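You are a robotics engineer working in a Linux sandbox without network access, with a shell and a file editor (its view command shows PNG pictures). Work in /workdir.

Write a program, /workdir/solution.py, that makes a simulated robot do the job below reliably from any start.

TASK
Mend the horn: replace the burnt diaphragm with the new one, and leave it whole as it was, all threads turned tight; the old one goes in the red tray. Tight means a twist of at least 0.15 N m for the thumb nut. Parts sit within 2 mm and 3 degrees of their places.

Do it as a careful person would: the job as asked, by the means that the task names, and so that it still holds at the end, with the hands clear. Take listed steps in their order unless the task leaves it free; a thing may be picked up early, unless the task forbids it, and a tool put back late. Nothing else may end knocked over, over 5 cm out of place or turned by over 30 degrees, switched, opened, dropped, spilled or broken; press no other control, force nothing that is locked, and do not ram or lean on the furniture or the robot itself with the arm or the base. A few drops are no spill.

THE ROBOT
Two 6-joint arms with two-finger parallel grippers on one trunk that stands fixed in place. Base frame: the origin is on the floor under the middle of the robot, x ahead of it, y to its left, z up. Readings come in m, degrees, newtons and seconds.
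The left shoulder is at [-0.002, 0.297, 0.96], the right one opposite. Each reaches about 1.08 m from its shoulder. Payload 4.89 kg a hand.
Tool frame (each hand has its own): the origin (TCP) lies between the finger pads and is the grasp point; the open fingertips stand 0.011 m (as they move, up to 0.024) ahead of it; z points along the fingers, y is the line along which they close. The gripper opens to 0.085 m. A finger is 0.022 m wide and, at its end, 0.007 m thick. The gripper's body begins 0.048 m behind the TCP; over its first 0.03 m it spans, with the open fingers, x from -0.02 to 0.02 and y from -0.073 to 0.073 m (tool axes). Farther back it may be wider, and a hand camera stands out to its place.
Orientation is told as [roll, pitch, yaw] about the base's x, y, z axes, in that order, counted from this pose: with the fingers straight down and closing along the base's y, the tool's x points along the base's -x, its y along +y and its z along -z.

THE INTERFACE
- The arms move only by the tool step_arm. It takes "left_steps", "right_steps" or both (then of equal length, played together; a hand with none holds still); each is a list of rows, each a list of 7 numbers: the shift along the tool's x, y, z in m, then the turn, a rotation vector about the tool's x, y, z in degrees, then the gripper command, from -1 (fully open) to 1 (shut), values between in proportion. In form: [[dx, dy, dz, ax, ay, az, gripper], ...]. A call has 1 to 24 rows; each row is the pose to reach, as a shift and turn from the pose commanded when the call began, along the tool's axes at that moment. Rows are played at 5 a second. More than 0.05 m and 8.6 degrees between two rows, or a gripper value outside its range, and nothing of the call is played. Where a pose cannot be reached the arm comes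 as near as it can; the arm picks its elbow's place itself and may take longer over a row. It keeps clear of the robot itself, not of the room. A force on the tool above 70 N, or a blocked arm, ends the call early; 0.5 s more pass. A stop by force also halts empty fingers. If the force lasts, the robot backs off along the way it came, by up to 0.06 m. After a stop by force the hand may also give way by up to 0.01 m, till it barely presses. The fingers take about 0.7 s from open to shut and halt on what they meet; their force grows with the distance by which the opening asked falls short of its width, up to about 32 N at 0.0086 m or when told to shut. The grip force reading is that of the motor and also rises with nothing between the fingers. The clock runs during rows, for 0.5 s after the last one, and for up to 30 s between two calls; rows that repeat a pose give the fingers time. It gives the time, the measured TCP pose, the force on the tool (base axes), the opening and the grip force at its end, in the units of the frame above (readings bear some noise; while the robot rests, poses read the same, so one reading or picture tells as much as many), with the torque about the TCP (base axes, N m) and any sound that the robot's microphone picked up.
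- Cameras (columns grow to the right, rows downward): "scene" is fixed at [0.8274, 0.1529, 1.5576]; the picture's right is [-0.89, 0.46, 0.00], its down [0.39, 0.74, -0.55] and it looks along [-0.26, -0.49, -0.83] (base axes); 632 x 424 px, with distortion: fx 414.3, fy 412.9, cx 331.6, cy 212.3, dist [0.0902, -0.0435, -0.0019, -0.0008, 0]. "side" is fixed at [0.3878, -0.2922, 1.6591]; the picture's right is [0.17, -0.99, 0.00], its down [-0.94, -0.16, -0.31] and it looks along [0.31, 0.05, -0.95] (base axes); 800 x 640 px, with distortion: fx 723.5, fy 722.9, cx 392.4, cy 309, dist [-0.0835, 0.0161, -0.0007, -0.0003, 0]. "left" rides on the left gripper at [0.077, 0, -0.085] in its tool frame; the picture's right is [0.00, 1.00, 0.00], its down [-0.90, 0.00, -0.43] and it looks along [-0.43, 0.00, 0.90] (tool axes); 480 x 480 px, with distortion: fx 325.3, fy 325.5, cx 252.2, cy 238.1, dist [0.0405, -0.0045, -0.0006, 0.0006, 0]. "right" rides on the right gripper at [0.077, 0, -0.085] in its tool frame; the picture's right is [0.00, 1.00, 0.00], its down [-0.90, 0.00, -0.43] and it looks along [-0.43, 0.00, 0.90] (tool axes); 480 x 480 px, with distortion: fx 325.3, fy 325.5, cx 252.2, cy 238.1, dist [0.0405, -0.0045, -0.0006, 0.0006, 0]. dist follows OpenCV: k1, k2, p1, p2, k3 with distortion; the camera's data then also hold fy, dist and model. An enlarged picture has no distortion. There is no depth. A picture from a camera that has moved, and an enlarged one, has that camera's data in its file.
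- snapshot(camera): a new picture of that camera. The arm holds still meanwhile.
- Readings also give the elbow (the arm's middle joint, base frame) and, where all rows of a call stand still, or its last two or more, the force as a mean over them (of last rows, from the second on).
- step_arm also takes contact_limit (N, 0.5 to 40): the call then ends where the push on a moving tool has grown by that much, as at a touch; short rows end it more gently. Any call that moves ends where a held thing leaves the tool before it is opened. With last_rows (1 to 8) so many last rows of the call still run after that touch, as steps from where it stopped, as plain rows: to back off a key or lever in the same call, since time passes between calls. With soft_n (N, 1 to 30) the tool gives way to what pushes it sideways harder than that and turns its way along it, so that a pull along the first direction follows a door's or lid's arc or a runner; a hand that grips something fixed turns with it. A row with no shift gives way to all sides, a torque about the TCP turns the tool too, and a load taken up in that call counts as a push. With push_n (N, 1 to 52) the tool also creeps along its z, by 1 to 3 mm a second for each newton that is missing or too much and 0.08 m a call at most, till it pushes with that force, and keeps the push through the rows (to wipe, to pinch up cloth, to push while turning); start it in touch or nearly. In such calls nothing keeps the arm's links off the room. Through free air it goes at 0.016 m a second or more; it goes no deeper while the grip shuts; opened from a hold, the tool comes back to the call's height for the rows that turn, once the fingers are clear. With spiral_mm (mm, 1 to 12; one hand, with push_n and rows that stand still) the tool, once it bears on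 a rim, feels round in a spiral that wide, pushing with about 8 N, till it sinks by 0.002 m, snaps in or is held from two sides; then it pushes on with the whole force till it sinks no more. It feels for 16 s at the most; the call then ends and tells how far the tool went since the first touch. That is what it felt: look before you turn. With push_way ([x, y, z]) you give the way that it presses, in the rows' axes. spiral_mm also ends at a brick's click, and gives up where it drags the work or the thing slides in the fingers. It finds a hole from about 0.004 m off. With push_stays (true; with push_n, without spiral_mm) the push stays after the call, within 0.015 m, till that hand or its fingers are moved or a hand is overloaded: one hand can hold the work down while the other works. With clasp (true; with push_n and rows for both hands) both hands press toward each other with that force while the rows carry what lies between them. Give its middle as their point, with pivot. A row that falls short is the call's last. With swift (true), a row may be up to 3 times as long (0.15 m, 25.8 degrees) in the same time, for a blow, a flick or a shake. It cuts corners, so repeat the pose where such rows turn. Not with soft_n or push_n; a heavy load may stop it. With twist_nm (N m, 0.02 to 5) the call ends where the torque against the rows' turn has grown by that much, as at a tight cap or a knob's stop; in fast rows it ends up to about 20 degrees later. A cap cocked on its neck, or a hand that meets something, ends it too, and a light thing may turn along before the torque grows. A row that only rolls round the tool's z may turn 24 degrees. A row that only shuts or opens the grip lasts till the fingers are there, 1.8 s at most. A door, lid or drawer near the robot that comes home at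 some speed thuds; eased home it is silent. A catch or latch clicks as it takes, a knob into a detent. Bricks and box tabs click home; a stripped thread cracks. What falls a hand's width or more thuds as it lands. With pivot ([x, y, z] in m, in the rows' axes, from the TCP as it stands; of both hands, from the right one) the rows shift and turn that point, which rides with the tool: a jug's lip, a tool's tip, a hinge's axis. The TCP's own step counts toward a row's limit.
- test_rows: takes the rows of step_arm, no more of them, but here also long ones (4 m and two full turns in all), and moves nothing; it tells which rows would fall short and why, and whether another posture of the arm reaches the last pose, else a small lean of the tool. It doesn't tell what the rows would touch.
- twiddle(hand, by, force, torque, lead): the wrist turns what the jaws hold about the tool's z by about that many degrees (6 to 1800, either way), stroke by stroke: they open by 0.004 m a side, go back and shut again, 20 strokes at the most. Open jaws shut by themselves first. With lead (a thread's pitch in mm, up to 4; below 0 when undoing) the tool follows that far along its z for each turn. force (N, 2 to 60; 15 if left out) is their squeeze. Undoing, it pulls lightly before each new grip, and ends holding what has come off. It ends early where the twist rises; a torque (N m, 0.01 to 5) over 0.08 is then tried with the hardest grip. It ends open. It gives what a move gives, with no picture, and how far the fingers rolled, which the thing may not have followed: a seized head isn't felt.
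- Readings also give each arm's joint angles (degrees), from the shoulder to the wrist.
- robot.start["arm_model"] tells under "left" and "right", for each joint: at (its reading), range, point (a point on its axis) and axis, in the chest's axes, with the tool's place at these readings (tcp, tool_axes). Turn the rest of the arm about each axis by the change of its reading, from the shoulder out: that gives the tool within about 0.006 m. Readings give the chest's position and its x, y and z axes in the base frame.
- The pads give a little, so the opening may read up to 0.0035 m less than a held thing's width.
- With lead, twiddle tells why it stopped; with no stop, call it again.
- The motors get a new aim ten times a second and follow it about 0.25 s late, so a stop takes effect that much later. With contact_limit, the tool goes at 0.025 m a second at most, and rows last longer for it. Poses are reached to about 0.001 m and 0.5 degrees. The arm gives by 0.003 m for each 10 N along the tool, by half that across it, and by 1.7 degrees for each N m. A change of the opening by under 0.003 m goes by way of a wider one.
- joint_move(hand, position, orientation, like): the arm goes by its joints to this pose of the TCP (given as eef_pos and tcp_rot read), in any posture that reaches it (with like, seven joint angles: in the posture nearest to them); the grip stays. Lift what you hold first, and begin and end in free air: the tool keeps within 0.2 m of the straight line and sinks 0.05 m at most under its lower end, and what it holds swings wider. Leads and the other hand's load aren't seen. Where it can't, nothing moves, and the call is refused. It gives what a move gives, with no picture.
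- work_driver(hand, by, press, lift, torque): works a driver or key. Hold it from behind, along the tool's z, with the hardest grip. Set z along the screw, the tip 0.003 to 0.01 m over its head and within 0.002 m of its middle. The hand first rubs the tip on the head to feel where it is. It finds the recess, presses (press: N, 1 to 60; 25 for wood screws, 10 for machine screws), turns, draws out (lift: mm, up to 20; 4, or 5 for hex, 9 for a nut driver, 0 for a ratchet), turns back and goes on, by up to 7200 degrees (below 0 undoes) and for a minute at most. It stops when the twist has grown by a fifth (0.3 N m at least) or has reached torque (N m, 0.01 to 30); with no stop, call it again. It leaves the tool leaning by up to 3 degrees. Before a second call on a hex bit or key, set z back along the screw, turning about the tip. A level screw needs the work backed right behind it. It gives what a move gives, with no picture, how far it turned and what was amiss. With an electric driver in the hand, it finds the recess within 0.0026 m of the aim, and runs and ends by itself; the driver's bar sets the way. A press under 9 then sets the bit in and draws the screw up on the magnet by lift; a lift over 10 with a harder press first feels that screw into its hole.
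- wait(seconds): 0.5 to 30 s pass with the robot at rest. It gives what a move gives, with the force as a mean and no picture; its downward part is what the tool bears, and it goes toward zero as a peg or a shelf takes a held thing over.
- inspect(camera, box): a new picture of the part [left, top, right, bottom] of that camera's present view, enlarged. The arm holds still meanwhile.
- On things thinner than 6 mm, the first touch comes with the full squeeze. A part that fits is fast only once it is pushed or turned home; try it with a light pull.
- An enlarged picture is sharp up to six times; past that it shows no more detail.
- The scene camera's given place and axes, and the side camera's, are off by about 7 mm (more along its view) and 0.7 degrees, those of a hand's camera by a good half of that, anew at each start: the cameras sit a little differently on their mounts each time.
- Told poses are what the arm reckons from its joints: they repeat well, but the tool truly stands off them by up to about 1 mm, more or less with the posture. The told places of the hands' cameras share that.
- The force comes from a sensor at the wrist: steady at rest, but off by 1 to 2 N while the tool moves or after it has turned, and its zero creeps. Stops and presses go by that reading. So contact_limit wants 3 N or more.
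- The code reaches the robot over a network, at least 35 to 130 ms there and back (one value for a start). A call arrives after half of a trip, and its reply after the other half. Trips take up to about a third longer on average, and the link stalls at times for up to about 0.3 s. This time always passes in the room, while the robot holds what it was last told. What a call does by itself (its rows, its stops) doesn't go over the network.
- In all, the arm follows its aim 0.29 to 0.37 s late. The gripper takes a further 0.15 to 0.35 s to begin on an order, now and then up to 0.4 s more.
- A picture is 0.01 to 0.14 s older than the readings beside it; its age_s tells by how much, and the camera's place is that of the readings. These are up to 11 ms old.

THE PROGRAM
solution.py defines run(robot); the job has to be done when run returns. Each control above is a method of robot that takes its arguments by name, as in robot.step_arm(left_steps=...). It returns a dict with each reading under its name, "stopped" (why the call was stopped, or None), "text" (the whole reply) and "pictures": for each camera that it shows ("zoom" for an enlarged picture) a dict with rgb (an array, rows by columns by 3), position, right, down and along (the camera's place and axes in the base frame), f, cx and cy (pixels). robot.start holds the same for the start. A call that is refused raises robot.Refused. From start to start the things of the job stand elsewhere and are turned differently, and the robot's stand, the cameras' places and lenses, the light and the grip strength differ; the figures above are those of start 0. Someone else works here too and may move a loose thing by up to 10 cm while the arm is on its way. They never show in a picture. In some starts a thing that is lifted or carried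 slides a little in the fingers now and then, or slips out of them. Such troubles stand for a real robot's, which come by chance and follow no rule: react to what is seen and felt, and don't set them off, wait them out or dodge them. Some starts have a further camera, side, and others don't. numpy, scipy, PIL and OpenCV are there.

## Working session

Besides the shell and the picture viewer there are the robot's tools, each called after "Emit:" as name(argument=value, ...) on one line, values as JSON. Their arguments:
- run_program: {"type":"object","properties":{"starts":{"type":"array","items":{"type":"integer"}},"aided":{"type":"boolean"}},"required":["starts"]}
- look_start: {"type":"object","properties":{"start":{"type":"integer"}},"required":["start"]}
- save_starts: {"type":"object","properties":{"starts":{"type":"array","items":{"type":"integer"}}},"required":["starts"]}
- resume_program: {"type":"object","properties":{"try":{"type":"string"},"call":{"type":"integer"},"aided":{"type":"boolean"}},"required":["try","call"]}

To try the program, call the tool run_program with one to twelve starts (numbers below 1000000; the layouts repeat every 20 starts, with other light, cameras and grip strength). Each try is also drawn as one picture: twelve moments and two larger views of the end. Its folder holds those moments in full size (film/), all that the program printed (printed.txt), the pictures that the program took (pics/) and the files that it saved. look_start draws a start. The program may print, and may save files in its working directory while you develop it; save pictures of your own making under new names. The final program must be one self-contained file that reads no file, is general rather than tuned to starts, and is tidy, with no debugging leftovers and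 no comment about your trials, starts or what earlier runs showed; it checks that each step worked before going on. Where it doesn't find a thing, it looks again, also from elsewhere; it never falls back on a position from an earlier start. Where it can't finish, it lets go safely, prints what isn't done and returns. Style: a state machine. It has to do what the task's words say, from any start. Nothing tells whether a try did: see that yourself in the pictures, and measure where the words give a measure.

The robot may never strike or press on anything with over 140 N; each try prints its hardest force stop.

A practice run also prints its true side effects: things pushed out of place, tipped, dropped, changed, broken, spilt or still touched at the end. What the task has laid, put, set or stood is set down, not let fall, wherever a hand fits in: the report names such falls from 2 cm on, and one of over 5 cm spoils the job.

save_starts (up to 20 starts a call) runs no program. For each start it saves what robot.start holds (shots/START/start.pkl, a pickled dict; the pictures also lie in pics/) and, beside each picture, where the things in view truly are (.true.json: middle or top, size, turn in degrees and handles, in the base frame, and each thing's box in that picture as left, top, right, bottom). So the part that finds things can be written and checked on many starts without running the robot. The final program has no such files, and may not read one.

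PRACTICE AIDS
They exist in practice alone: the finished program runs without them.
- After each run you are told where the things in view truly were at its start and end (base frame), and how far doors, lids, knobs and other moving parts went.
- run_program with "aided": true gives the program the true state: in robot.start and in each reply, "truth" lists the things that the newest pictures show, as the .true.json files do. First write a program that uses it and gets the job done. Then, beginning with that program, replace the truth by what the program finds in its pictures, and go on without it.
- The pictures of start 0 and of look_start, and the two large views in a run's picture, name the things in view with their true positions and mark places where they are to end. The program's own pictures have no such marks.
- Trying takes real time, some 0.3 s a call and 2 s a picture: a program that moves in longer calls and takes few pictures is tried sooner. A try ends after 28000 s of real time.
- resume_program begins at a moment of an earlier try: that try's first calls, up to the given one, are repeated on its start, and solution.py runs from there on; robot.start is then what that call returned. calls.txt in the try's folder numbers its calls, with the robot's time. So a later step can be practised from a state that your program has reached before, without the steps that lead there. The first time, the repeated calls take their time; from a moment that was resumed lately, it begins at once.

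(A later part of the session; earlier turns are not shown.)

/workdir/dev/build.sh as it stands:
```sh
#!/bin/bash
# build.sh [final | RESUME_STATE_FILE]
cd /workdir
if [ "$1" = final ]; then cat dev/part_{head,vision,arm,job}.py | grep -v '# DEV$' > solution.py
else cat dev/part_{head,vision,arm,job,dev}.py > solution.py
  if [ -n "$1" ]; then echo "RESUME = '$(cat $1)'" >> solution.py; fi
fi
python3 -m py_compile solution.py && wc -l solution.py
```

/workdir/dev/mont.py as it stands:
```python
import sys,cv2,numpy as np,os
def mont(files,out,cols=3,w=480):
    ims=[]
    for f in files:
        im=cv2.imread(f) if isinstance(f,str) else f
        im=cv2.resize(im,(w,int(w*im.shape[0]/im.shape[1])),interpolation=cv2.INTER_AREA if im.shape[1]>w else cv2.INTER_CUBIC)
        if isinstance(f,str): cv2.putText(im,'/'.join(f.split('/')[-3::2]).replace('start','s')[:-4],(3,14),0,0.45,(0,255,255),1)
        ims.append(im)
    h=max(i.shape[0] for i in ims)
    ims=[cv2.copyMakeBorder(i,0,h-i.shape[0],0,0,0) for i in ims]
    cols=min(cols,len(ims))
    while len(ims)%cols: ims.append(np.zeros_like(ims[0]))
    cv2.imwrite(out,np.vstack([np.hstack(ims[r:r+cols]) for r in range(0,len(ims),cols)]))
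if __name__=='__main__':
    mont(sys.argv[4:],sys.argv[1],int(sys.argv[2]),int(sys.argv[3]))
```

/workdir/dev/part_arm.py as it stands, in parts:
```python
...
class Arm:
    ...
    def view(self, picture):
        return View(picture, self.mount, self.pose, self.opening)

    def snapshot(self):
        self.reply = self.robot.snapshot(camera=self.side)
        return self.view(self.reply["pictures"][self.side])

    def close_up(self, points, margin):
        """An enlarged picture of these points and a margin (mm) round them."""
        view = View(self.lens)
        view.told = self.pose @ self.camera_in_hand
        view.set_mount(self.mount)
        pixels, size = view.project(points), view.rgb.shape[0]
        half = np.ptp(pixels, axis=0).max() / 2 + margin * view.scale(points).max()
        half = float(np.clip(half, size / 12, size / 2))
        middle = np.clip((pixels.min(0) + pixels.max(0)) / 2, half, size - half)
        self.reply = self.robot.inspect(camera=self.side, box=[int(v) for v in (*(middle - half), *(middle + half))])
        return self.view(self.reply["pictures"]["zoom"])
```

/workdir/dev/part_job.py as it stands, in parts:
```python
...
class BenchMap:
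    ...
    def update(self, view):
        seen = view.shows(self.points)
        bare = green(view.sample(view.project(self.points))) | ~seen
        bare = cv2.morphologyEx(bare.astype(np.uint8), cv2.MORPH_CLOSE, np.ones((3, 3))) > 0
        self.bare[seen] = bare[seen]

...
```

```bash
cd /workdir; cat dev/part_job.py
```

```text
# ---------------------------------------------------------------- things on the bench

class Part:
    """A loose part: how it looks, how it is gripped (mm), and where it was last seen."""

    def __init__(self, name, shape, patches, width, opening, tip_height, room):
        self.name, self.shape, self.patches = name, shape, patches
        self.width, self.opening, self.tip_height, self.room = (value * MM for value in (width, opening, tip_height, room))
        self.pose = None
        self.in_hand = None


class BenchMap:
    """Where the bench has been seen bare."""

    STEP = 0.004

    def __init__(self, centre):
        self.points = level_grid(centre, 0.6, self.STEP)
        self.bare = np.zeros(self.points.shape[:2], bool)

    def update(self, view):
        seen = view.shows(self.points)
        bare = green(view.sample(view.project(self.points))) | ~seen
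        bare = cv2.morphologyEx(bare.astype(np.uint8), cv2.MORPH_CLOSE, np.ones((3, 3))) > 0
        self.bare[seen] = bare[seen]

    def distances(self, point):
        return np.linalg.norm((self.points - point)[..., :2], axis=-1)

    def occupy(self, point, radius):
        self.bare[self.distances(point) < radius] = False

    def room(self):
        return cv2.distanceTransform(self.bare.astype(np.uint8), cv2.DIST_L2, 5) * self.STEP

    def room_at(self, point):
        return self.room().flat[self.distances(point).argmin()]

    def clutter(self, point, yaw, radius):
        """How much stands where the fingers and the camera would come, gripping at this point with this yaw."""
        local = (self.points[~self.bare] - point) @ turn_z(yaw)
        x, y = local[:, 0], np.abs(local[:, 1])
        fingers = (np.abs(x) < 0.022) & (y < 0.078) & (np.hypot(x, y) > radius + 0.012)
        camera = (x < -0.045) & (x > -0.11) & (y < 0.035)
        return fingers.sum() + 0.2 * camera.sum()


# ---------------------------------------------------------------- the job

class Job:
    CARRY_HEIGHT = 0.16
    SURVEY_HEIGHT = 0.32
    ENOUGH_EDGES = 0.6
    TIGHT, AIMED_TWIST = 0.15, 0.24

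    def __init__(self, robot):
        self.robot = robot
        self.arms = [Arm(robot, "left"), Arm(robot, "right")]
        self.arm = None
        self.bench = BENCH_GUESS
        self.map = None
        self.horn = None
        self.nuts = [Part(f"thumb nut {k + 1}", NUT, NUT_PATCHES, 23.4, 38, 19.5, 55) for k in range(2)]
        self.cover = Part("back cover", COVER_BODY + COVER_HOLES, COVER_PATCHES, 56, 70, 7, 82)
        self.old = Part("burnt diaphragm", DIAPHRAGM, OLD_PATCHES, 46, 60, 6.8, 70)
        self.new = Part("new diaphragm", DIAPHRAGM, NEW_PATCHES, 46, 60, 6.8, 70)
        self.mounted = {self.cover, self.old, *self.nuts}
        self.held = None
        self.tray = None

    # ---- looking

    def on_bench(self, point):
        return np.array([point[0], point[1], self.bench])

    def travel(self, goal, opening=None):
        self.arm.travel(goal, self.bench + self.CARRY_HEIGHT, opening)

    def with_blockers(self, view):
        if self.held:
            view.blockers.append((self.arm.pose @ self.held.in_hand, self.held.shape))
        return view

    def snapshot(self):
        view = self.with_blockers(self.arm.snapshot())
        if self.map:
            self.map.update(view)
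        return view

    def close_up(self, shape, pose, margin=9):
        return self.arm.close_up(pose.apply(shape.points), margin)

    def overlook(self, point, height):
        """A picture from above with the point well in view."""
        point = self.on_bench(point)
        self.travel(self.arm.pose_at(point, self.arm.easy_yaw(point), (0.02, 0, height)))
        return self.snapshot()

    def fixed_views(self):
        for camera in ("scene", "side"):
            if camera in self.robot.start["pictures"]:
                yield View(self.robot.snapshot(camera=camera)["pictures"][camera])

    def sightings(self, patches, near=None):
        """Likely places of a thing, in ever wider looks: near its last place, where the fixed cameras see it, all round."""
        def places():
            if near is not None:
                yield near
            hints = [hint for view in self.fixed_views() for hint in rough_search(view, patches, self.horn.p, 0.6)]
            yield from (point for point, _ in sorted(hints, key=lambda hint: -hint[1])[:3])
            easy = self.arm.easy_yaw(self.horn.p)
            yield from (self.horn.p + 0.22 * heading(easy + angle) for angle in (90, -90, 180))

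        for place in places():
            if self.arm.distance(place) < 1.1:
                view = self.overlook(place, self.SURVEY_HEIGHT)
                yield from (point for point, _ in rough_search(view, patches, self.on_bench(place), 0.25, 0.35)[:2])

    def measure(self, part, guess):
        """The pose of a part standing near the guess, from a close-up; None if it isn't there."""
        view = self.close_up(part.shape, guess)
        if part is self.cover:
            pose, _ = fit([view], COVER_BODY, scan(view, COVER_BODY, guess, {0: (7, 0.7), 1: (7, 0.7)}), [2, 2, 0.2, 0, 0, 0])
            pose = scan(view, COVER_HOLES + Shape(COVER_BODY.rims[2:], COVER_BODY.solids), pose, {5: (90, 0.5)})
        else:
            pose = scan(view, part.shape, guess, {0: (7, 0.5), 1: (7, 0.5)})
        pose, share = fit([view], part.shape, pose, [2, 2, 0.2, 0, 0, 2 * (part is self.cover)])
        note("   measure", part.name, pose, share, view=view, draw=[(part.shape, pose)])  # DEV
        return pose if share > self.ENOUGH_EDGES else None

    def horn_shapes(self):
        """The horn's round body and its two studs or nuts, as it now is."""
        body = HORN_CLOSED if self.cover in self.mounted else PLATE
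        first, second = (NUT.moved(x, COVER_TOP) if nut in self.mounted else STUD.moved(x, 0) for nut, x in zip(self.nuts, STUDS))
        return body, first + second

    def measure_horn(self, yaw_reach):
        """Brings the horn's pose up to date from a close-up; gives the view, or None if it isn't there."""
        body, posts = self.horn_shapes()
        view = self.with_blockers(self.close_up(body + posts, self.horn))
        pose, share = fit([view], body, scan(view, body, self.horn, {0: (7, 0.7), 1: (7, 0.7)}), [2, 2, 0.2, 0, 0, 0])
        pose = scan(view, posts, pose, {5: (yaw_reach, 0.4)})
        pose, _ = fit([view], body + posts, pose, [1, 1, 0.2, 0, 0, 1])
        _, post_share = fit([view], posts, pose, [0.5, 0.5, 0, 0, 0, 0.5])
        note("   horn", pose, share, post_share, view=view, draw=[(body + posts, pose)])  # DEV
        if share < self.ENOUGH_EDGES or post_share < 0.25:
            return None
        self.horn = Pose(self.on_bench(pose.p), pose.R)
        return view

    def look_at_horn(self, viewpoint, opening=None):
        """Measures the horn from viewpoint(), a pose that goes with the horn's; searches for it if it has been moved."""
        self.travel(viewpoint(), opening)
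        view = self.measure_horn(8)
        if view:
            return view
        for point in self.sightings(HORN_PATCHES, self.horn.p):
            self.horn = Pose(point, self.horn.R)
            self.travel(self.arm.pose_at(point, self.arm.easy_yaw(point), (0.04, 0, 0.25)))
            if self.measure_horn(90):
                self.travel(viewpoint(), opening)
                view = self.measure_horn(8)
                if view:
                    return view
        raise Setback("the horn was not found")

    def seat_of(self, part):
        """Where a part belongs on the horn."""
        if part in self.nuts:
            return self.horn @ Pose(np.array([STUDS[self.nuts.index(part)], 0, COVER_TOP]) * MM)
        return self.horn.raised((PLATE_TOP if part is self.cover else RECESS_FLOOR) * MM)

    def across_studs(self, pose):
        """The hand's yaw that closes the fingers across the line of the studs."""
        easy = self.arm.easy_yaw(pose.p)
        return easy + wrap(pose.yaw - easy, 180)

    # ---- handling

    def grip_pose(self, part, pose, yaw):
        """The hand's pose for gripping an upright part, the fingertips clear of what it stands on."""
        tip = (0, 0, fingertip(part.width))
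        return self.arm.pose_at(pose.p + part.tip_height * UP, yaw, tip)

    def hover_pose(self, part, pose, yaw, height=0.045):
        return self.arm.within_reach(self.grip_pose(part, pose, yaw).raised(height))

    def close_on(self, part, pose, yaw):
        """Lowers the open fingers round a part and shuts them."""
        goal = self.grip_pose(part, pose, yaw)
        self.arm.move(goal.raised(0.022), part.opening)
        if self.arm.feel(goal, step=0.004, force=5):
            self.arm.move(goal.raised(0.03))
            raise Setback(f"the fingers met something beside the {part.name}")
        self.arm.grip(0.0)
        if abs(self.arm.opening - part.width) > 0.003:
            self.let_go(part)
            raise Setback(f"the fingers missed the {part.name}")
        part.pose = pose

    def lift(self, part, height):
        """Takes up the gripped part; tells whether it came free."""
        start = self.arm.aim
        part.in_hand = self.arm.pose.inverse() @ part.pose
        part.in_hand.p[1] = 0.0
        if self.arm.feel(start.raised(height), step=0.002, force=8):
            self.arm.move(start)
            return False
        self.held = part
        self.mounted.discard(part)
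        self.check_hold()
        return True

    def check_hold(self):
        if abs(self.arm.opening - self.held.width) > 0.004:
            raise Setback(f"the {self.held.name} has left the fingers")

    def measure_hold(self):
        """Finds how the held part now sits between the fingers."""
        self.check_hold()
        part = self.held
        view = self.close_up(part.shape, self.arm.pose @ part.in_hand)
        tool = self.arm.pose
        expected = tool @ part.in_hand
        roll = 1.0 * (part is self.cover)
        pose = scan(view, part.shape, expected, {0: (3, 0.4), 1: (1.2, 0.4)}, tool.R)
        free, free_share = fit([view], part.shape, pose, [3, 1, 3, 0.3, 5, roll], tool.R)
        pose, share = fit([view], part.shape, pose, [1, 1, 0.2, 0, 0, roll], tool.R)
        note("   hold", part.name, "expected", part.in_hand, "tight", tool.inverse() @ pose, share, "free", tool.inverse() @ free, free_share, view=view, draw=[(part.shape, pose)])  # DEV
        if share < self.ENOUGH_EDGES or share < free_share - 0.08:
            pose = scan(view, part.shape, expected, {0: (10, 0.6), 2: (8, 2), 4: (20, 4)}, tool.R)
            pose, share = fit([view], part.shape, pose, [3, 1, 3, 0.3, 5, 3 * roll], tool.R)
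            note("   SLID", tool.inverse() @ pose, share, view=view, draw=[(part.shape, pose)])  # DEV
        if share < self.ENOUGH_EDGES:
            raise Setback(f"the {part.name} cannot be made out in the fingers")
        part.in_hand = tool.inverse() @ pose

    def holding_at(self, point, yaw):
        """The hand's pose that stands the held part upright on this point."""
        axes = turn_z(yaw) @ FINGERS_DOWN
        axes = turn(swing_to(axes @ self.held.in_hand.R[:, 2])).T @ axes
        return Pose(point - axes @ self.held.in_hand.p, axes)

    def let_go(self, part):
        """Opens the fingers and draws them up clear of the part."""
        if self.held:
            part.pose, self.held = self.arm.pose @ part.in_hand, None
        self.arm.grip(part.opening)
        self.arm.move(self.arm.within_reach(self.arm.aim.raised(0.045)), step=0.015)

    def touch_down(self, goal, above):
        """Lowers the hand from above the goal until it bears on something; gives the height left."""
        self.arm.move(goal.raised(above), step=0.015)
        self.check_hold()
        self.arm.feel(goal.raised(-0.005), step=0.0012)
        left = self.arm.pose.p[2] - goal.p[2]
        note("   touch", round(left / MM, 1), "xy off", np.round((self.arm.pose.p - goal.p)[:2] / MM, 1), self.arm.reading("ft_force"))  # DEV
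        return left

    def insert(self, goal, depth, play):
        """Feeds the held part down into its seat, which takes it by depth, trying round about if it lands on the rim."""
        offsets = [np.zeros(3)] + [play * heading(angle) for angle in (0, 180, 90, 270)]
        for offset in offsets:
            left = self.touch_down(goal.shifted(offset), depth + 0.004)
            for _ in range(3):
                if 0.0015 < left < depth - 0.0012:
                    self.arm.feel(goal.shifted(offset).raised(-0.003), step=0.0012, force=7)
                    left = self.arm.pose.p[2] - goal.p[2]
                    note("   push on", round(left / MM, 1))  # DEV
            self.check_hold()
            if left <= 0.0015:
                return
            self.arm.move(self.arm.aim.raised(depth + 0.004 - left), step=0.004)
        raise Setback(f"the {self.held.name} does not go into its seat")

    def free_spot(self, part):
        """A bare place on the bench with room round it, near the horn and in easy reach."""
        from_horn, from_arm = self.map.distances(self.horn.p), self.map.distances(self.arm.base)
        room = self.map.room()
        cost = from_horn - 1.5 * np.minimum(room, part.room + 0.03)
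        cost[(room < part.room) | (from_horn < 0.15) | (from_arm > 0.8) | (from_arm < 0.42)] = np.inf
        return self.map.points[np.unravel_index(cost.argmin(), cost.shape)] if np.isfinite(cost.min()) else None

    def find(self, part):
        """Finds a part standing on the bench and hovers over it; gives its pose and the yaw to grip it with."""
        def guesses():
            if part.pose is not None:
                yield part.pose
            axes = np.eye(3) if part.pose is None else turn_z(part.pose.yaw)
            yield from (Pose(point, axes) for point in self.sightings(part.patches, part.pose and part.pose.p))

        for guess in guesses():
            guess = Pose(self.on_bench(guess.p), turn_z(guess.yaw))
            if any(other is not part and other.pose and gap(other.pose.p, guess.p) < 0.015 for other in self.nuts):
                continue
            self.travel(self.hover_pose(part, guess, self.grip_yaw(part, guess)), part.opening)
            pose = self.measure(part, guess)
            if pose:
                return pose, self.grip_yaw(part, pose)
        raise Setback(f"the {part.name} was not found")

    def grip_yaw(self, part, pose):
        if part is self.cover:
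            return self.across_studs(pose)
        easy = self.arm.easy_yaw(pose.p)
        if self.arm.distance(pose.p) > 0.86:
            return easy
        return min((easy + more for more in range(-90, 91, 15)),
                   key=lambda yaw: self.map.clutter(pose.p, yaw, part.width / 2) + 0.1 * abs(yaw - easy))

    # ---- the states

    def find_horn(self):
        centre = np.array([0.65, 0.0, self.bench])
        views = [View(picture) for picture in self.robot.start["pictures"].values()]
        hints = sorted((hint for view in views for hint in rough_search(view, HORN_PATCHES, centre, 0.75)), key=lambda hint: -hint[1])
< truncated lines 318-323 >
...t_pair(view, point)
                if pair is not None:
                    self.horn = Pose(self.on_bench(pair.mean(0)), turn_z(bearing(pair[0] - pair[1])))
                    self.choose_arm(point)
                    return
        raise Setback("the horn was not found")

    def choose_arm(self, point):
        """The nearer arm is to work; the other one is drawn back."""
        arm, idle = sorted(self.arms, key=lambda candidate: candidate.distance(point))
        if arm is not self.arm:
            self.arm = arm
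            rest = Pose([idle.base[0] + 0.34, idle.base[1], self.bench + 0.43], FINGERS_DOWN)
            idle.travel(rest, rest.p[2])
            arm.move(arm.aim.raised(max(0.0, self.bench + self.SURVEY_HEIGHT - arm.aim.p[2])))

    def calibrate_camera(self):
        top = self.horn.p + COVER_TOP * MM * UP
        easy = self.arm.easy_yaw(top)
        views = []
        for roll, lean, distance in ((0, 18, 0.12), (-80, 0, 0.1), (-20, -12, 0.1), (40, 0, 0.16), (100, 0, 0.1)):
            self.travel(self.arm.pose_at(top, easy + roll, (0, 0, distance), lean), Arm.FULL_OPENING)
            views.append(self.close_up(HORN_WHOLE, self.horn, 14))
        mount, pose, share = calibrate(views, self.horn)
        note("   mount", mount.round(2), pose, share, view=views[0], draw=[(HORN_WHOLE, pose)])  # DEV
        if share < self.ENOUGH_EDGES:
            raise Setback("the hand camera could not be calibrated on the horn")
        self.arm.mount, self.horn, self.bench = mount, pose, pose.p[2]
        self.map = BenchMap(pose.p)
        view = self.overlook(pose.p, self.SURVEY_HEIGHT + 0.04)
        for point, _ in rough_search(view, NEW_PATCHES, pose.p, 0.45, 0.5)[:1]:
            self.new.pose = Pose(point)
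        for point, _ in rough_search(view, TRAY_PATCHES, pose.p, 0.45, 0.5)[:1]:
            self.tray = point

    def grip_mounted_nut(self, nut, roll):
        """Shuts the fingers on a nut that sits on its stud, the wrist at this roll; gives the nut's height over its seat."""
        def yaw():
            return self.arm.easy_yaw(self.seat_of(nut).p) + roll

        self.travel(self.hover_pose(nut, self.seat_of(nut), yaw(), 0.035), nut.opening)
        pose = self.measure_nut(nut)
        if pose is None:
            self.look_at_horn(lambda: self.hover_pose(nut, self.seat_of(nut), yaw(), 0.06), nut.opening)
            self.travel(self.hover_pose(nut, self.seat_of(nut), yaw(), 0.035))
            pose = self.measure_nut(nut)
        if pose is None:
            raise Setback(f"the {nut.name} is not on its stud")
        self.close_on(nut, pose, yaw())
        return pose.p[2] - self.seat_of(nut).p[2]

    def measure_nut(self, nut):
        """The pose of a nut on its stud, at whatever height it has been turned to."""
        seat = self.seat_of(nut)
        view = self.close_up(NUT, seat.raised(0.003))
        pose = scan(view, NUT, seat.raised(0.003), {0: (3, 0.5), 1: (3, 0.5), 2: (4, 1)})
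        pose, share = fit([view], NUT, pose, [1, 1, 2, 0, 0, 0])
        note("   nut on stud", pose, share, "off seat", np.round((pose.p - seat.p) / MM, 2), view=view, draw=[(NUT, pose)])  # DEV
        return pose if share > self.ENOUGH_EDGES and gap(pose.p, seat.p) < 0.004 else None

    def stroke(self, nut, direction, **limits):
        """Turns the gripped nut as far as the wrist goes (+1 undoes); tells whether the twist stopped it."""
        angle = direction * Arm.ROLL_RANGE - self.arm.roll
        stopped = self.arm.play(self.arm.revolution(angle, angle / 360 * THREAD_PITCH * MM), **limits)
        note("   stroke", self.arm.pose, self.arm.reading("ft_force"), self.arm.reading("ft_torque"), self.arm.opening, stopped)  # DEV
        return stopped

    def grip_anew(self, nut, roll):
        """Opens the fingers, rolls the wrist back and shuts them again."""
        back = self.arm.revolution(roll - self.arm.roll, 0.0)
        poses = [self.arm.aim, *back, back[-1], back[-1]]
        self.arm.send(poses, [nut.width + 0.01] * (len(poses) - 2) + [0.0, 0.0])
        if abs(self.arm.opening - nut.width) > 0.003:
            self.let_go(nut)
            raise Setback(f"the {nut.name} is no longer between the fingers")

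    def undo_nut(self, nut):
        height = self.grip_mounted_nut(nut, -Arm.ROLL_RANGE)
        nut.in_hand = self.arm.pose.inverse() @ nut.pose
        needed = int(np.ceil((THREAD_LENGTH - height / MM) / THREAD_PITCH * 180 / Arm.ROLL_RANGE))
        for count in range(1, max(needed, 1) + 3):
            self.stroke(nut, +1)
            nut.pose = self.arm.pose @ nut.in_hand
            if count >= needed and self.lift(nut, 0.014):
                return
            self.grip_anew(nut, -Arm.ROLL_RANGE)
        self.let_go(nut)
        raise Setback(f"the {nut.name} does not come off")

    def take_out(self, part):
        """Lifts the cover or the burnt diaphragm off the horn."""
        self.look_at_horn(lambda: self.hover_pose(part, self.seat_of(part), self.across_studs(self.horn), 0.06), part.opening)
        self.close_on(part, self.seat_of(part), self.across_studs(self.horn))
        if not self.lift(part, 0.024):
            self.let_go(part)
            raise Setback(f"the {part.name} does not come free")

    def fetch(self, part):
        pose, yaw = self.find(part)
        self.close_on(part, pose, yaw)
        if not self.lift(part, 0.01):
            self.let_go(part)
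            raise Setback(f"the {part.name} does not come free")
        if self.arm.pose.R[2, 2] > -np.cos(np.radians(5)):
            self.set_aside(part)
            self.fetch(part)

    def set_aside(self, part):
        """Stands the held part on a bare place of the bench."""
        for _ in range(4):
            spot = self.free_spot(part)
            if spot is None:
                self.overlook(self.horn.p, self.SURVEY_HEIGHT + 0.04)
                continue
            yaw = self.arm.easy_yaw(spot)
            self.travel(self.arm.pose_at(spot, yaw, (0.05 if part is self.cover else 0.02, 0, self.CARRY_HEIGHT + 0.02)))
            self.check_hold()
            self.snapshot()
            if self.map.room_at(spot) > part.room - 0.012:
                break
        else:
            raise Setback(f"there is no room for the {part.name}")
        self.travel(self.holding_at(spot, yaw).raised(0.03))
        self.measure_hold()
        if self.touch_down(self.holding_at(spot, yaw), 0.006) > 0.004:
            self.map.occupy(spot, 0.03)
            raise Setback(f"the {part.name} met something on the bench")
        self.let_go(part)
        self.map.occupy(spot, np.abs(part.shape.points[:, :2]).max())
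        part.pose = self.measure(part, Pose(self.on_bench(part.pose.p), turn_z(part.pose.yaw))) or part.pose

    def find_tray(self):
        def guesses():
            if self.tray is not None:
                yield self.tray
            yield from self.sightings(TRAY_PATCHES, self.tray)

        for guess in guesses():
            self.travel(self.arm.pose_at(guess, self.arm.easy_yaw(guess), (0.03, 0, self.CARRY_HEIGHT + 0.02)))
            tray = tray_outline(self.snapshot(), guess)
            if tray:
                self.tray = tray.p
                return tray
        raise Setback("the red tray was not found")

    def bin_old(self, part):
        tray = self.find_tray()
        self.measure_hold()
        easy = self.arm.easy_yaw(tray.p)
        yaw = easy if self.arm.distance(tray.p) > 0.86 else easy + wrap(tray.yaw + 90 - easy, 180)
        floor = tray.p + 0.004 * UP
        goal = self.holding_at(floor, yaw)
        if not self.arm.reaches(goal.raised(0.04)):
            goal = self.arm.pose_at(floor + 0.01 * UP, yaw, part.in_hand.p).raised(-0.01)
        lowest = (goal @ part.in_hand).apply(part.shape.points * [1, 1, 0])[:, 2].min()
        goal = goal.raised(floor[2] - lowest)
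        self.travel(self.arm.within_reach(goal.raised(0.04)))
        if self.arm.feel(goal.raised(0.008), step=0.004) or self.touch_down(goal, 0.006) > 0.006:
            raise Setback("the burnt diaphragm met the tray's edge")
        self.let_go(part)
        if self.measure(part, Pose([*part.pose.p[:2], floor[2]])) is None:
            raise Setback("the burnt diaphragm is not seen in the tray")

    def seat_new(self, part):
        def over_recess():
            return self.holding_at(self.seat_of(part).p, self.across_studs(self.horn))

        self.look_at_horn(lambda: over_recess().raised(0.065).shifted(0.02 * heading(self.across_studs(self.horn))))
        self.travel(over_recess().raised(0.03))
        self.measure_hold()
        self.insert(over_recess(), (PLATE_TOP - RECESS_FLOOR) * MM, 0.0006)
        self.let_go(part)
        pose = self.measure(part, self.seat_of(part))
        if pose is None or gap(pose.p, self.horn.p) > 0.003:
            raise Setback("the new diaphragm is not in its recess")
        self.mounted.add(part)

    def seat_cover(self, part):
        def over_studs():
            return self.seat_of(part) @ part.in_hand.inverse()

        self.look_at_horn(lambda: self.arm.within_reach(over_studs().raised(0.07).shifted(-0.055 * over_studs().R[:, 0])))
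        self.arm.move(over_studs().raised(0.035))
        self.measure_hold()
        self.insert(over_studs(), (STUD_TOP - PLATE_TOP) * MM, 0.001)
        self.let_go(part)
        self.mounted.add(part)
        if not self.measure_horn(8):
            self.mounted.discard(part)
            raise Setback("the back cover is not on its studs")

    def start_nut(self, nut):
        """Sets the held nut on its stud and gives it its first turn."""
        stud = STUD.moved(STUDS[self.nuts.index(nut)], 0)

        def on_thread(point):
            return self.holding_at(point + THREAD_LENGTH * MM * UP, self.arm.easy_yaw(point) + Arm.ROLL_RANGE)

        view = self.look_at_horn(lambda: on_thread(self.seat_of(nut).p).raised(0.04))
        horn, share = fit([view], stud, self.horn, [0.6, 0.6, 0, 0, 0, 0])
        note("   stud", np.round((horn.p - self.horn.p) / MM, 2), share)  # DEV
        seat = self.seat_of(nut).p + horn.p - self.horn.p
        self.measure_hold()
        self.insert(on_thread(seat), (STUD_TOP - COVER_TOP - THREAD_LENGTH) * MM, 0.0009)
        angle = -Arm.ROLL_RANGE - self.arm.roll
        self.arm.play(self.arm.revolution(angle, 0.0, (self.arm.aim @ nut.in_hand).p), push_n=4, twist_nm=0.12)
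        self.let_go(nut)
        self.mounted.add(nut)

    def tighten_nut(self, nut):
        height = self.grip_mounted_nut(nut, Arm.ROLL_RANGE)
        needed = int(np.ceil(max(height, 0) / MM / THREAD_PITCH * 180 / Arm.ROLL_RANGE))
        for _ in range(needed + 3):
            if self.stroke(nut, -1, twist_nm=0.12):
                break
            self.grip_anew(nut, Arm.ROLL_RANGE)
        else:
            self.let_go(nut)
            raise Setback(f"the {nut.name} turns without getting tight")
        self.grip_anew(nut, self.arm.roll + 5 if self.arm.roll < 0 and self.arm.roll > -90 else 0.0)
        rest = self.twist()
        twists = []
        while len(twists) < 12 and sorted([0.0, 0.0] + twists)[-2] < self.AIMED_TWIST:
            poses = self.arm.revolution(-4.0, 0.0)
            self.arm.send(poses * 3)
            twists.append(self.twist() - rest)
        note("   twists", rest, np.round(twists, 2), self.arm.reply["text"].split("\n")[-1])  # DEV
        self.let_go(nut)
        pose = self.measure_nut(nut)
        if max(twists) < self.TIGHT + 0.03:
            raise Setback(f"the {nut.name} took only {max(twists):.2f} N m")
        if pose is None or pose.p[2] - self.seat_of(nut).p[2] > 0.002:
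            raise Setback(f"the {nut.name} has not come down on the cover")

    def twist(self):
        return self.arm.reading("ft_torque")[2]

    def inspect_horn(self):
        self.look_at_horn(lambda: self.arm.pose_at(self.horn.p, self.arm.easy_yaw(self.horn.p), (0, 0, 0.19)), Arm.FULL_OPENING)

    def withdraw(self):
        """Puts down what is still held and takes the hand up out of the way."""
        if self.arm is None:
            return
        if self.held:
            self.set_aside(self.held)
        self.arm.move(self.arm.within_reach(self.arm.aim.raised(max(0.0, self.bench + 0.28 - self.arm.aim.p[2]))))

    def drop_track(self):
        """After a setback: notes if the held part has left the fingers."""
        if self.held and abs(self.arm.opening - self.held.width) > 0.004:
            self.held.pose, self.held = self.arm.pose @ self.held.in_hand, None


State = namedtuple("State", "goal action part needs_held")


def plan(job):
    """The states in their order. One that needs its part in the hand goes by way of fetching it if it isn't."""
    first, second = job.nuts
    return [
        State("find the horn", job.find_horn, None, False),
        State("calibrate the hand camera", job.calibrate_camera, None, False),
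        State("undo the first nut", job.undo_nut, first, False),
        State("set the first nut aside", job.set_aside, first, True),
        State("undo the second nut", job.undo_nut, second, False),
        State("set the second nut aside", job.set_aside, second, True),
        State("lift the cover", job.take_out, job.cover, False),
        State("set the cover aside", job.set_aside, job.cover, True),
        State("lift the burnt diaphragm", job.take_out, job.old, False),
        State("put the burnt diaphragm in the tray", job.bin_old, job.old, True),
        State("seat the new diaphragm", job.seat_new, job.new, True),
        State("seat the cover", job.seat_cover, job.cover, True),
        State("start the first nut", job.start_nut, first, True),
        State("tighten the first nut", job.tighten_nut, first, False),
        State("start the second nut", job.start_nut, second, True),
        State("tighten the second nut", job.tighten_nut, second, False),
        State("look the horn over", job.inspect_horn, None, False),
    ]


def run(robot):
    job = Job(robot)
    states = plan(job)
    index, setbacks = 0, 0
    job, states, index = dev_resume(robot, job, states)  # DEV
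    while index < len(states) and setbacks < 3:
        state = states[index]
        dev_mark(job, index, state)  # DEV
        try:
            if state.needs_held and job.held is not state.part:
                job.fetch(state.part)
            state.action(*[state.part] if state.part else [])
            index, setbacks = index + 1, 0
        except (Setback, robot.Refused) as setback:
            print(f"While trying to {state.goal}: {setback}")
            setbacks += 1
            job.drop_track()
            dev_setback(job)  # DEV
    try:
        job.withdraw()
    except (Setback, robot.Refused) as setback:
        print(f"While withdrawing: {setback}")
    left = [state.goal for state in states[index:]]
    print("Not done: " + "; ".join(left) if left else "The horn is mended.")
```

```bash
cd /workdir; cat dev/part_dev.py; ls runs; ls
```

```text
import pickle, base64, zlib, io
_D = {"n": 0, "calls": 0}
RESUME = None
def _fmt(a):
    if isinstance(a, Pose):
        R = a.R if a.R[2, 2] > 0 else a.R @ FINGERS_DOWN
        s = swing_to(R[:, 2])
        return "(%.1f %.1f %.1f|%.1f %.1f y%.1f)" % (*(a.p / MM), s[0], s[1], Pose(a.p, R).yaw)
    return "%.2f" % a if isinstance(a, float) else str(a)
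def note(*a, view=None, draw=()):
    tag = ""
    if view is not None:
        _D["n"] += 1; tag = "#%d" % _D["n"]
        im = view.rgb[..., ::-1].astype(np.uint8).copy()
        for shape, pose in draw:
            w = visible_points(view, shape, pose)
            for u in view.project(pose.apply(shape.points[w])): cv2.circle(im, (int(round(u[0])), int(round(u[1]))), 1, (0, 0, 255), -1)
        cv2.imwrite("ov_%03d.jpg" % _D["n"], im)
        with open("view_%03d.pkl" % _D["n"], "wb") as f:
            pickle.dump(dict(jpg=cv2.imencode(".png", view.rgb.round().astype(np.uint8))[1], cam=(view.camera.p, view.camera.R), focal=view.focal, centre=view.centre, dist=view.dist,
                             tool=view.tool and (view.tool.p, view.tool.R), opening=view.opening, what=" ".join(map(_fmt, a)), poses=[(p.p, p.R) for _, p in draw]), f)
    print(*map(_fmt, a), tag, flush=True)
def _enc(v):
    if isinstance(v, Pose): return ("P", v.p.tolist(), v.R.tolist())
    if isinstance(v, np.ndarray): return ("A", v.tolist())
    return ("V", v)
def _dec(t): return Pose(t[1], t[2]) if t[0] == "P" else np.array(t[1]) if t[0] == "A" else t[1]
def dev_mark(job, index, state):
    t = job.arm.reply["t"] if job.arm else 0
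    print("== %d %s t=%s calls=%d" % (index, state.goal, t, _D["calls"]), flush=True)
    if job.map is None: return
    parts = [*job.nuts, job.cover, job.old, job.new]
    d = dict(index=index, side=job.arm.side, bench=job.bench, horn=_enc(job.horn), tray=_enc(job.tray), centre=job.map.points.mean((0, 1)).tolist(), bare=np.packbits(job.map.bare).tobytes(),
             parts=[{k: _enc(getattr(p, k)) for k in ("pose", "in_hand")} for p in parts], mounted=[p in job.mounted for p in parts], held=[p is job.held for p in parts],
             arms=[{k: _enc(getattr(a, k)) for k in ("aim", "asked_opening", "mount", "base", "camera_in_hand")} for a in job.arms],
             lens=[{k: _enc(v) for k, v in a.lens.items() if k != "rgb"} for a in job.arms], cams=list(job.robot.start["pictures"]), calls=_D["calls"])
    with open("state_%04d.txt" % _D["calls"], "w") as f: f.write(base64.b64encode(zlib.compress(pickle.dumps(d))).decode())
    cv2.imwrite("map_%02d.png" % index, job.map.bare.astype(np.uint8) * 255)
def dev_setback(job):
    if job.arm:
        print("   REPLY", job.arm.reply["text"].split("\n")[-2:], job.arm.opening, "calls", _D["calls"])
class _Counting:
    def __init__(s, robot): s._r = robot; s.start = robot.start; s.Refused = robot.Refused
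    def __getattr__(s, name):
        def call(**kw):
            r = getattr(s._r, name)(**kw); _D["calls"] += 1
            for l in r["text"].split("\n"):
                if "sound" in l or "heard" in l or "microphone" in l: print("   SOUND", _D["calls"], l)
            return r
        return call
def dev_resume(robot, job, states):
    if RESUME is None: return job, states, 0
    d = _D["state"]
    job.bench, job.horn, job.tray = d["bench"], _dec(d["horn"]), _dec(d["tray"])
    job.map = BenchMap(np.array(d["centre"])); n = job.map.bare.size
    job.map.bare = np.unpackbits(np.frombuffer(d["bare"], np.uint8))[:n].reshape(job.map.bare.shape) > 0
    parts = [*job.nuts, job.cover, job.old, job.new]
    for p, e in zip(parts, d["parts"]):
        for k, v in e.items(): setattr(p, k, _dec(v))
    job.mounted = {p for p, m in zip(parts, d["mounted"]) if m}; job.held = next((p for p, h in zip(parts, d["held"]) if h), None)
    for a, e in zip(job.arms, d["arms"]):
        for k, v in e.items(): setattr(a, k, _dec(v))
    job.arm = next(a for a in job.arms if a.side == d["side"]); _D["calls"] = d["calls"]
    return job, states, d["index"]
_run = run
def run(robot):
    r = _Counting(robot)
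    if RESUME is not None:
        d = _D["state"] = pickle.loads(zlib.decompress(base64.b64decode(RESUME)))
        r.start = dict(robot.start); r.start["arm_model"] = {s: {"point": [[0.06, 0.42 * k, 0]]} for s, k in (("left", 1), ("right", -1))}
        r.start["pictures"] = {c: None for c in d["cams"]}
        for s, l in zip(("left", "right"), d["lens"]): r.start["pictures"][s] = dict({k: _dec(v) for k, v in l.items()}, rgb=np.zeros((480, 480, 3), np.uint8))
    _run(r)
002_start0
003_start0
004_start0
005_start0
006_start0
007_start0
008_start0
009_start0
__pycache__
dev
pics
runs
shots
solution.py
start0
summ.py
```

```bash
cd /workdir; python3 - <<'E'
p='dev/part_arm.py'; s=open(p).read()
s=s.replace('''        self.reply = self.robot.snapshot(camera=self.side)
        return self.view(self.reply["pictures"][self.side])
''','''        return self.view(self.robot.snapshot(camera=self.side)["pictures"][self.side])
''')
s=s.replace('''        self.reply = self.robot.inspect(camera=self.side, box=[int(v) for v in (*(middle - half), *(middle + half))])
        return self.view(self.reply["pictures"]["zoom"])
''','''        box = [int(v) for v in (*(middle - half), *(middle + half))]
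        return self.view(self.robot.inspect(camera=self.side, box=box)["pictures"]["zoom"])
''')
open(p,'w').write(s)
p='dev/part_dev.py'; s=open(p).read()
s=s.replace('''        r.start = dict(robot.start); r.start["arm_model"]''','''        r.start = dict(robot.start)
        if "right_eef_pos" not in r.start: r.start.update(robot.wait(seconds=0.5)); d["calls"] += 1
        r.start["arm_model"]''')
open(p,'w').write(s)
E
sed -n 312,328p dev/part_job.py; dev/build.sh; cat runs/009_start0/printed.txt; cat runs/009_start0/calls.txt
```

```text
    # ---- the states

    def find_horn(self):
        centre = np.array([0.65, 0.0, self.bench])
        views = [View(picture) for picture in self.robot.start["pictures"].values()]
        hints = sorted((hint for view in views for hint in rough_search(view, HORN_PATCHES, centre, 0.75)), key=lambda hint: -hint[1])
        places = [point for point, _ in hints[:2]] + [centre + [0, y, 0] for y in (-0.3, 0.0, 0.3)]
        for place in places:
            self.choose_arm(place)
            view = self.overlook(place, self.SURVEY_HEIGHT)
            for point, _ in rough_search(view, HORN_PATCHES, place, 0.25):
                pair = nut_pair(view, point)
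                if pair is not None:
                    self.horn = Pose(self.on_bench(pair.mean(0)), turn_z(bearing(pair[0] - pair[1])))
                    self.choose_arm(point)
                    return
        raise Setback("the horn was not found")
1328 solution.py
== 0 find the horn t=0 calls=0
Traceback (most recent call last):
  File "solution.py", line 1327, in run
    _run(r)
    ~~~~^^^
  File "solution.py", line 1240, in run
    state.action(*[state.part] if state.part else [])
    ~~~~~~~~~~~~^^^^^^^^^^^^^^^^^^^^^^^^^^^^^^^^^^^^^
  File "solution.py", line 946, in find_horn
    view = self.overlook(place, self.SURVEY_HEIGHT)
  File "solution.py", line 723, in overlook
    return self.snapshot()
           ~~~~~~~~~~~~~^^
  File "solution.py", line 711, in snapshot
    view = self.with_blockers(self.arm.snapshot())
                              ~~~~~~~~~~~~~~~~~^^
  File "solution.py", line 611, in snapshot
    return self.view(self.reply["pictures"][self.side])
           ~~~~~~~~~^^^^^^^^^^^^^^^^^^^^^^^^^^^^^^^^^^^
  File "solution.py", line 607, in view
    return View(picture, self.mount, self.pose, self.opening)
                                     ^^^^^^^^^
  File "solution.py", line 489, in pose
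    return Pose(self.reading("eef_pos"), Rotation.from_euler("xyz", self.reading("tcp_rot"), degrees=True).as_matrix() @ FINGERS_DOWN)
                ~~~~~~~~~~~~^^^^^^^^^^^
  File "solution.py", line 485, in reading
    return self.reply[f"{self.side}_{name}"]
           ~~~~~~~~~~^^^^^^^^^^^^^^^^^^^^^^^
KeyError: 'right_eef_pos'
1 3.5 s step_arm
2 7.0 s step_arm
3 8.1 s step_arm
4 11.3 s step_arm
5 11.4 s snapshot
```

Emit:
run_program(starts=[0])

```text
start 0: the program ran to its end; ended at 259 s after 123 calls; force stops 0; side effects: hd cover is still touched; picture: runs/010_start0/film.png
truly, at the start (base frame, m): horn driver middle [0.688, -0.218, 0.76], turned -73.0 degrees; new diaphragm middle [0.744, -0.06, 0.729], turned 29.0 degrees; back cover middle [0.688, -0.218, 0.794], turned -73.0 degrees; thumb nut middle [0.676, -0.178, 0.803], turned -73.0 degrees; thumb nut middle [0.7, -0.258, 0.803], turned -73.0 degrees; tray top [0.658, -0.492, 0.724], turned -64.0 degrees; electric cross screwdriver middle [0.717, 0.214, 0.879], turned 0.0 degrees; way bar (green end pushed in: it drives in; red: o middle [0.717, 0.209, 0.828], slid to 0.005 (shut -0.005, open 0.005); electric cross screwdriver shaft middle [0.717, 0.215, 0.775], turned to 0.0 degrees (shut 0.0, open 360.0); cross screwdriver middle [0.801, 0.215, 0.821], turned 0.0 degrees; red tray middle [0.658, -0.492, 0.732], turned -64.0 degrees; tool block middle [0.76, 0.215, 0.755], turned 0.0 degrees; woofer screw middle [0.575, 0.309, 0.742], turned -90.0 degrees; dome tweeter middle [0.658, 0.312, 0.734], turned -90.0 degrees
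truly, at the end (base frame, m): horn driver middle [0.688, -0.218, 0.76], turned -73.0 degrees; new diaphragm middle [0.744, -0.06, 0.729], turned 29.0 degrees; back cover middle [0.708, -0.215, 1.063], turned 7.0 degrees; thumb nut middle [0.752, -0.37, 0.736], turned 163.0 degrees; thumb nut middle [0.637, -0.062, 0.736], turned -161.0 degrees; burnt diaphragm middle [0.688, -0.218, 0.787], turned -73.0 degrees; tray top [0.658, -0.492, 0.724], turned -64.0 degrees; leaflet middle [0.964, -0.227, 0.853], turned -100.0 degrees
truly, parts that move: way bar (green end pushed in: it drives in; red: o slides from -5 (shut) to 5 (open) mm: 5 at the start, 5 to 5 on the way, 5 at the end; electric cross screwdriver shaft turns from 0 (shut) to 360 (open) degrees: 0 at the start, 0 to 0 on the way, 0 at the end
1 0.0 43.7|-0.2 0.0 y-82.0) tight (0.5 0.2 43.7|-0.2 0.0 y-82.0) 1.00 free (-0.1 0.1 44.5|-0.0 -0.1 y-82.0) 1.00 #3
   touch 1.00 xy off [ 0.2 -0.5] [-0.4, 0.4, 1.3] 
   measure thumb nut 1 (636.9 -61.2 720.7|0.0 0.0 y103.3) 1.00 #4
== 4 undo the second nut t=123.6 calls=50
   nut on stud (676.3 -176.9 788.5|0.0 -0.0 y-72.9) 0.98 off seat [0.41 0.03 0.85] #5
   stroke (676.5 -177.1 832.8|0.1 -0.1 y168.5) [4.2, 6.0, -2.8] [-1.31, 0.79, 0.0] 0.02 False 
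   stroke (676.7 -177.1 833.6|-0.1 -0.1 y168.5) [3.9, 5.6, -2.7] [-1.25, 0.76, -0.01] 0.02 False 
   stroke (676.3 -176.9 834.4|-0.2 0.0 y168.5) [5.4, 6.1, -2.6] [-1.29, 1.03, -0.01] 0.02 False 
   stroke (676.8 -177.0 835.6|-0.1 -0.1 y168.6) [5.9, 7.5, -3.1] [-1.23, 0.79, -0.02] 0.02 False 
   stroke (676.5 -177.1 836.6|-0.1 0.0 y168.4) [6.3, 8.0, -3.1] [-1.28, 0.82, -0.01] 0.02 False 
   stroke (676.2 -176.9 837.2|-0.1 -0.1 y168.3) [5.9, 8.1, -3.5] [-1.28, 0.83, -0.01] 0.02 False 
   stroke (676.5 -176.9 838.5|0.2 -0.0 y168.7) [5.8, 6.6, -3.1] [-1.25, 0.85, 0.02] 0.02 False 
== 5 set the second nut aside t=196.1 calls=71
   hold thumb nut 2 expected (-0.2 0.0 43.5|0.1 0.1 y-74.5) tight (0.3 0.3 43.6|0.1 0.1 y-74.5) 1.00 free (-0.2 0.3 44.3|0.1 -0.0 y-74.5) 1.00 #6
   touch 1.10 xy off [0.5 0.1] [0.4, 0.3, 0.7] 
   measure thumb nut 2 (752.7 -369.2 720.6|0.0 0.0 y68.4) 1.00 #7
== 6 lift the cover t=212.9 calls=82
   horn (688.4 -217.1 720.6|0.0 -0.0 y-72.8) 0.97 0.64 #8
== 7 set the cover aside t=227.9 calls=90
While trying to set the cover aside: there is no room for the back cover
   REPLY ['chest position: [0.0004, -0.0002, 0.96]', 'chest axes: [[1.0, -0.0001, 0.0], [0.0001, 1.0, 0.0], [0.0, 0.0, 1.0]]'] 0.056 calls 99
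== 7 set the cover aside t=240.8 calls=99
While trying to set the cover aside: there is no room for the back cover
   REPLY ['chest position: [0.0003, -0.0001, 0.96]', 'chest axes: [[1.0, 0.0, 0.0], [0.0, 1.0, 0.0], [0.0, 0.0, 1.0]]'] 0.056 calls 107
== 7 set the cover aside t=248.1 calls=107
While trying to set the cover aside: there is no room for the back cover
   REPLY ['chest position: [0.0003, -0.0001, 0.96]', 'chest axes: [[1.0, 0.0, 0.0], [0.0, 1.0, 0.0], [0.0, 0.0, 1.0]]'] 0.056 calls 115
While withdrawing: there is no room for the back cover
Not done: set the cover aside; lift the burnt diaphragm; put the burnt diaphragm in the tray; seat the new diaphragm; seat the cover; start the first nut; tighten the first nut; start the second nut; tighten the second nut; look the horn over
```

```bash
cd /workdir; cat runs/010_start0/printed.txt | cut -c1-220; ls runs/010_start0; python3 dev/mont.py pics/m.png 3 500 runs/010_start0/map_02.png runs/010_start0/map_04.png runs/010_start0/map_07.png
```

```text
== 0 find the horn t=0 calls=0
== 1 calibrate the hand camera t=13.9 calls=7
   mount [-3.12  0.94 -9.05  0.14 -0.13 -0.55] (688.2 -217.1 720.6|0.0 -0.0 y-72.9) 0.84 #1
== 2 undo the first nut t=35.0 calls=19
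   nut on stud (700.9 -257.4 788.3|0.0 -0.0 y-72.9) 0.95 off seat [ 0.36 -0.17  0.71] #2
   stroke (700.9 -257.5 832.6|-0.1 -0.1 y161.1) [6.9, 9.3, -3.5] [-1.35, 0.86, -0.02] 0.02 False 
   stroke (701.3 -257.4 833.5|-0.1 0.0 y161.1) [7.1, 9.1, -3.5] [-1.32, 0.86, -0.01] 0.02 False 
   stroke (701.1 -257.7 834.4|0.0 0.0 y161.1) [7.0, 8.9, -3.1] [-1.3, 0.89, -0.01] 0.02 False 
   stroke (701.1 -257.5 835.4|-0.1 -0.1 y161.2) [7.1, 9.5, -2.9] [-1.4, 0.96, -0.04] 0.02 False 
   stroke (701.0 -257.4 836.2|0.0 0.0 y161.4) [6.5, 9.0, -3.2] [-1.37, 0.81, -0.02] 0.02 False 
   stroke (701.1 -257.5 837.3|-0.0 -0.1 y161.3) [6.5, 8.7, -4.0] [-1.31, 0.82, -0.01] 0.02 False 
   stroke (700.5 -257.5 838.4|-0.1 0.1 y161.3) [7.0, 8.4, -3.3] [-1.29, 0.86, 0.01] 0.02 False 
== 3 set the first nut aside t=107.8 calls=39
   hold thumb nut 1 expected (-0.1 0.0 43.7|-0.2 0.0 y-82.0) tight (0.5 0.2 43.7|-0.2 0.0 y-82.0) 1.00 free (-0.1 0.1 44.5|-0.0 -0.1 y-82.0) 1.00 #3
   touch 1.00 xy off [ 0.2 -0.5] [-0.4, 0.4, 1.3] 
   measure thumb nut 1 (636.9 -61.2 720.7|0.0 0.0 y103.3) 1.00 #4
== 4 undo the second nut t=123.6 calls=50
   nut on stud (676.3 -176.9 788.5|0.0 -0.0 y-72.9) 0.98 off seat [0.41 0.03 0.85] #5
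   stroke (676.5 -177.1 832.8|0.1 -0.1 y168.5) [4.2, 6.0, -2.8] [-1.31, 0.79, 0.0] 0.02 False 
   stroke (676.7 -177.1 833.6|-0.1 -0.1 y168.5) [3.9, 5.6, -2.7] [-1.25, 0.76, -0.01] 0.02 False 
   stroke (676.3 -176.9 834.4|-0.2 0.0 y168.5) [5.4, 6.1, -2.6] [-1.29, 1.03, -0.01] 0.02 False 
   stroke (676.8 -177.0 835.6|-0.1 -0.1 y168.6) [5.9, 7.5, -3.1] [-1.23, 0.79, -0.02] 0.02 False 
   stroke (676.5 -177.1 836.6|-0.1 0.0 y168.4) [6.3, 8.0, -3.1] [-1.28, 0.82, -0.01] 0.02 False 
   stroke (676.2 -176.9 837.2|-0.1 -0.1 y168.3) [5.9, 8.1, -3.5] [-1.28, 0.83, -0.01] 0.02 False 
   stroke (676.5 -176.9 838.5|0.2 -0.0 y168.7) [5.8, 6.6, -3.1] [-1.25, 0.85, 0.02] 0.02 False 
== 5 set the second nut aside t=196.1 calls=71
   hold thumb nut 2 expected (-0.2 0.0 43.5|0.1 0.1 y-74.5) tight (0.3 0.3 43.6|0.1 0.1 y-74.5) 1.00 free (-0.2 0.3 44.3|0.1 -0.0 y-74.5) 1.00 #6
   touch 1.10 xy off [0.5 0.1] [0.4, 0.3, 0.7] 
   measure thumb nut 2 (752.7 -369.2 720.6|0.0 0.0 y68.4) 1.00 #7
== 6 lift the cover t=212.9 calls=82
   horn (688.4 -217.1 720.6|0.0 -0.0 y-72.8) 0.97 0.64 #8
== 7 set the cover aside t=227.9 calls=90
While trying to set the cover aside: there is no room for the back cover
   REPLY ['chest position: [0.0004, -0.0002, 0.96]', 'chest axes: [[1.0, -0.0001, 0.0], [0.0001, 1.0, 0.0], [0.0, 0.0, 1.0]]'] 0.056 calls 99
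== 7 set the cover aside t=240.8 calls=99
While trying to set the cover aside: there is no room for the back cover
   REPLY ['chest position: [0.0003, -0.0001, 0.96]', 'chest axes: [[1.0, 0.0, 0.0], [0.0, 1.0, 0.0], [0.0, 0.0, 1.0]]'] 0.056 calls 107
== 7 set the cover aside t=248.1 calls=107
While trying to set the cover aside: there is no room for the back cover
   REPLY ['chest position: [0.0003, -0.0001, 0.96]', 'chest axes: [[1.0, 0.0, 0.0], [0.0, 1.0, 0.0], [0.0, 0.0, 1.0]]'] 0.056 calls 115
While withdrawing: there is no room for the back cover
Not done: set the cover aside; lift the burnt diaphragm; put the burnt diaphragm in the tray; seat the new diaphragm; seat the cover; start the first nut; tighten the first nut; start the second nut; tighten the second n
calls.txt
film
film.png
map_02.png
map_03.png
map_04.png
map_05.png
map_06.png
map_07.png
ov_001.jpg
ov_002.jpg
ov_003.jpg
ov_004.jpg
ov_005.jpg
ov_006.jpg
ov_007.jpg
ov_008.jpg
pics
printed.txt
solution.py
state_0019.txt
state_0039.txt
state_0050.txt
state_0071.txt
state_0082.txt
state_0090.txt
state_0099.txt
state_0107.txt
view_001.pkl
view_002.pkl
view_003.pkl
view_004.pkl
view_005.pkl
view_006.pkl
view_007.pkl
view_008.pkl
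```

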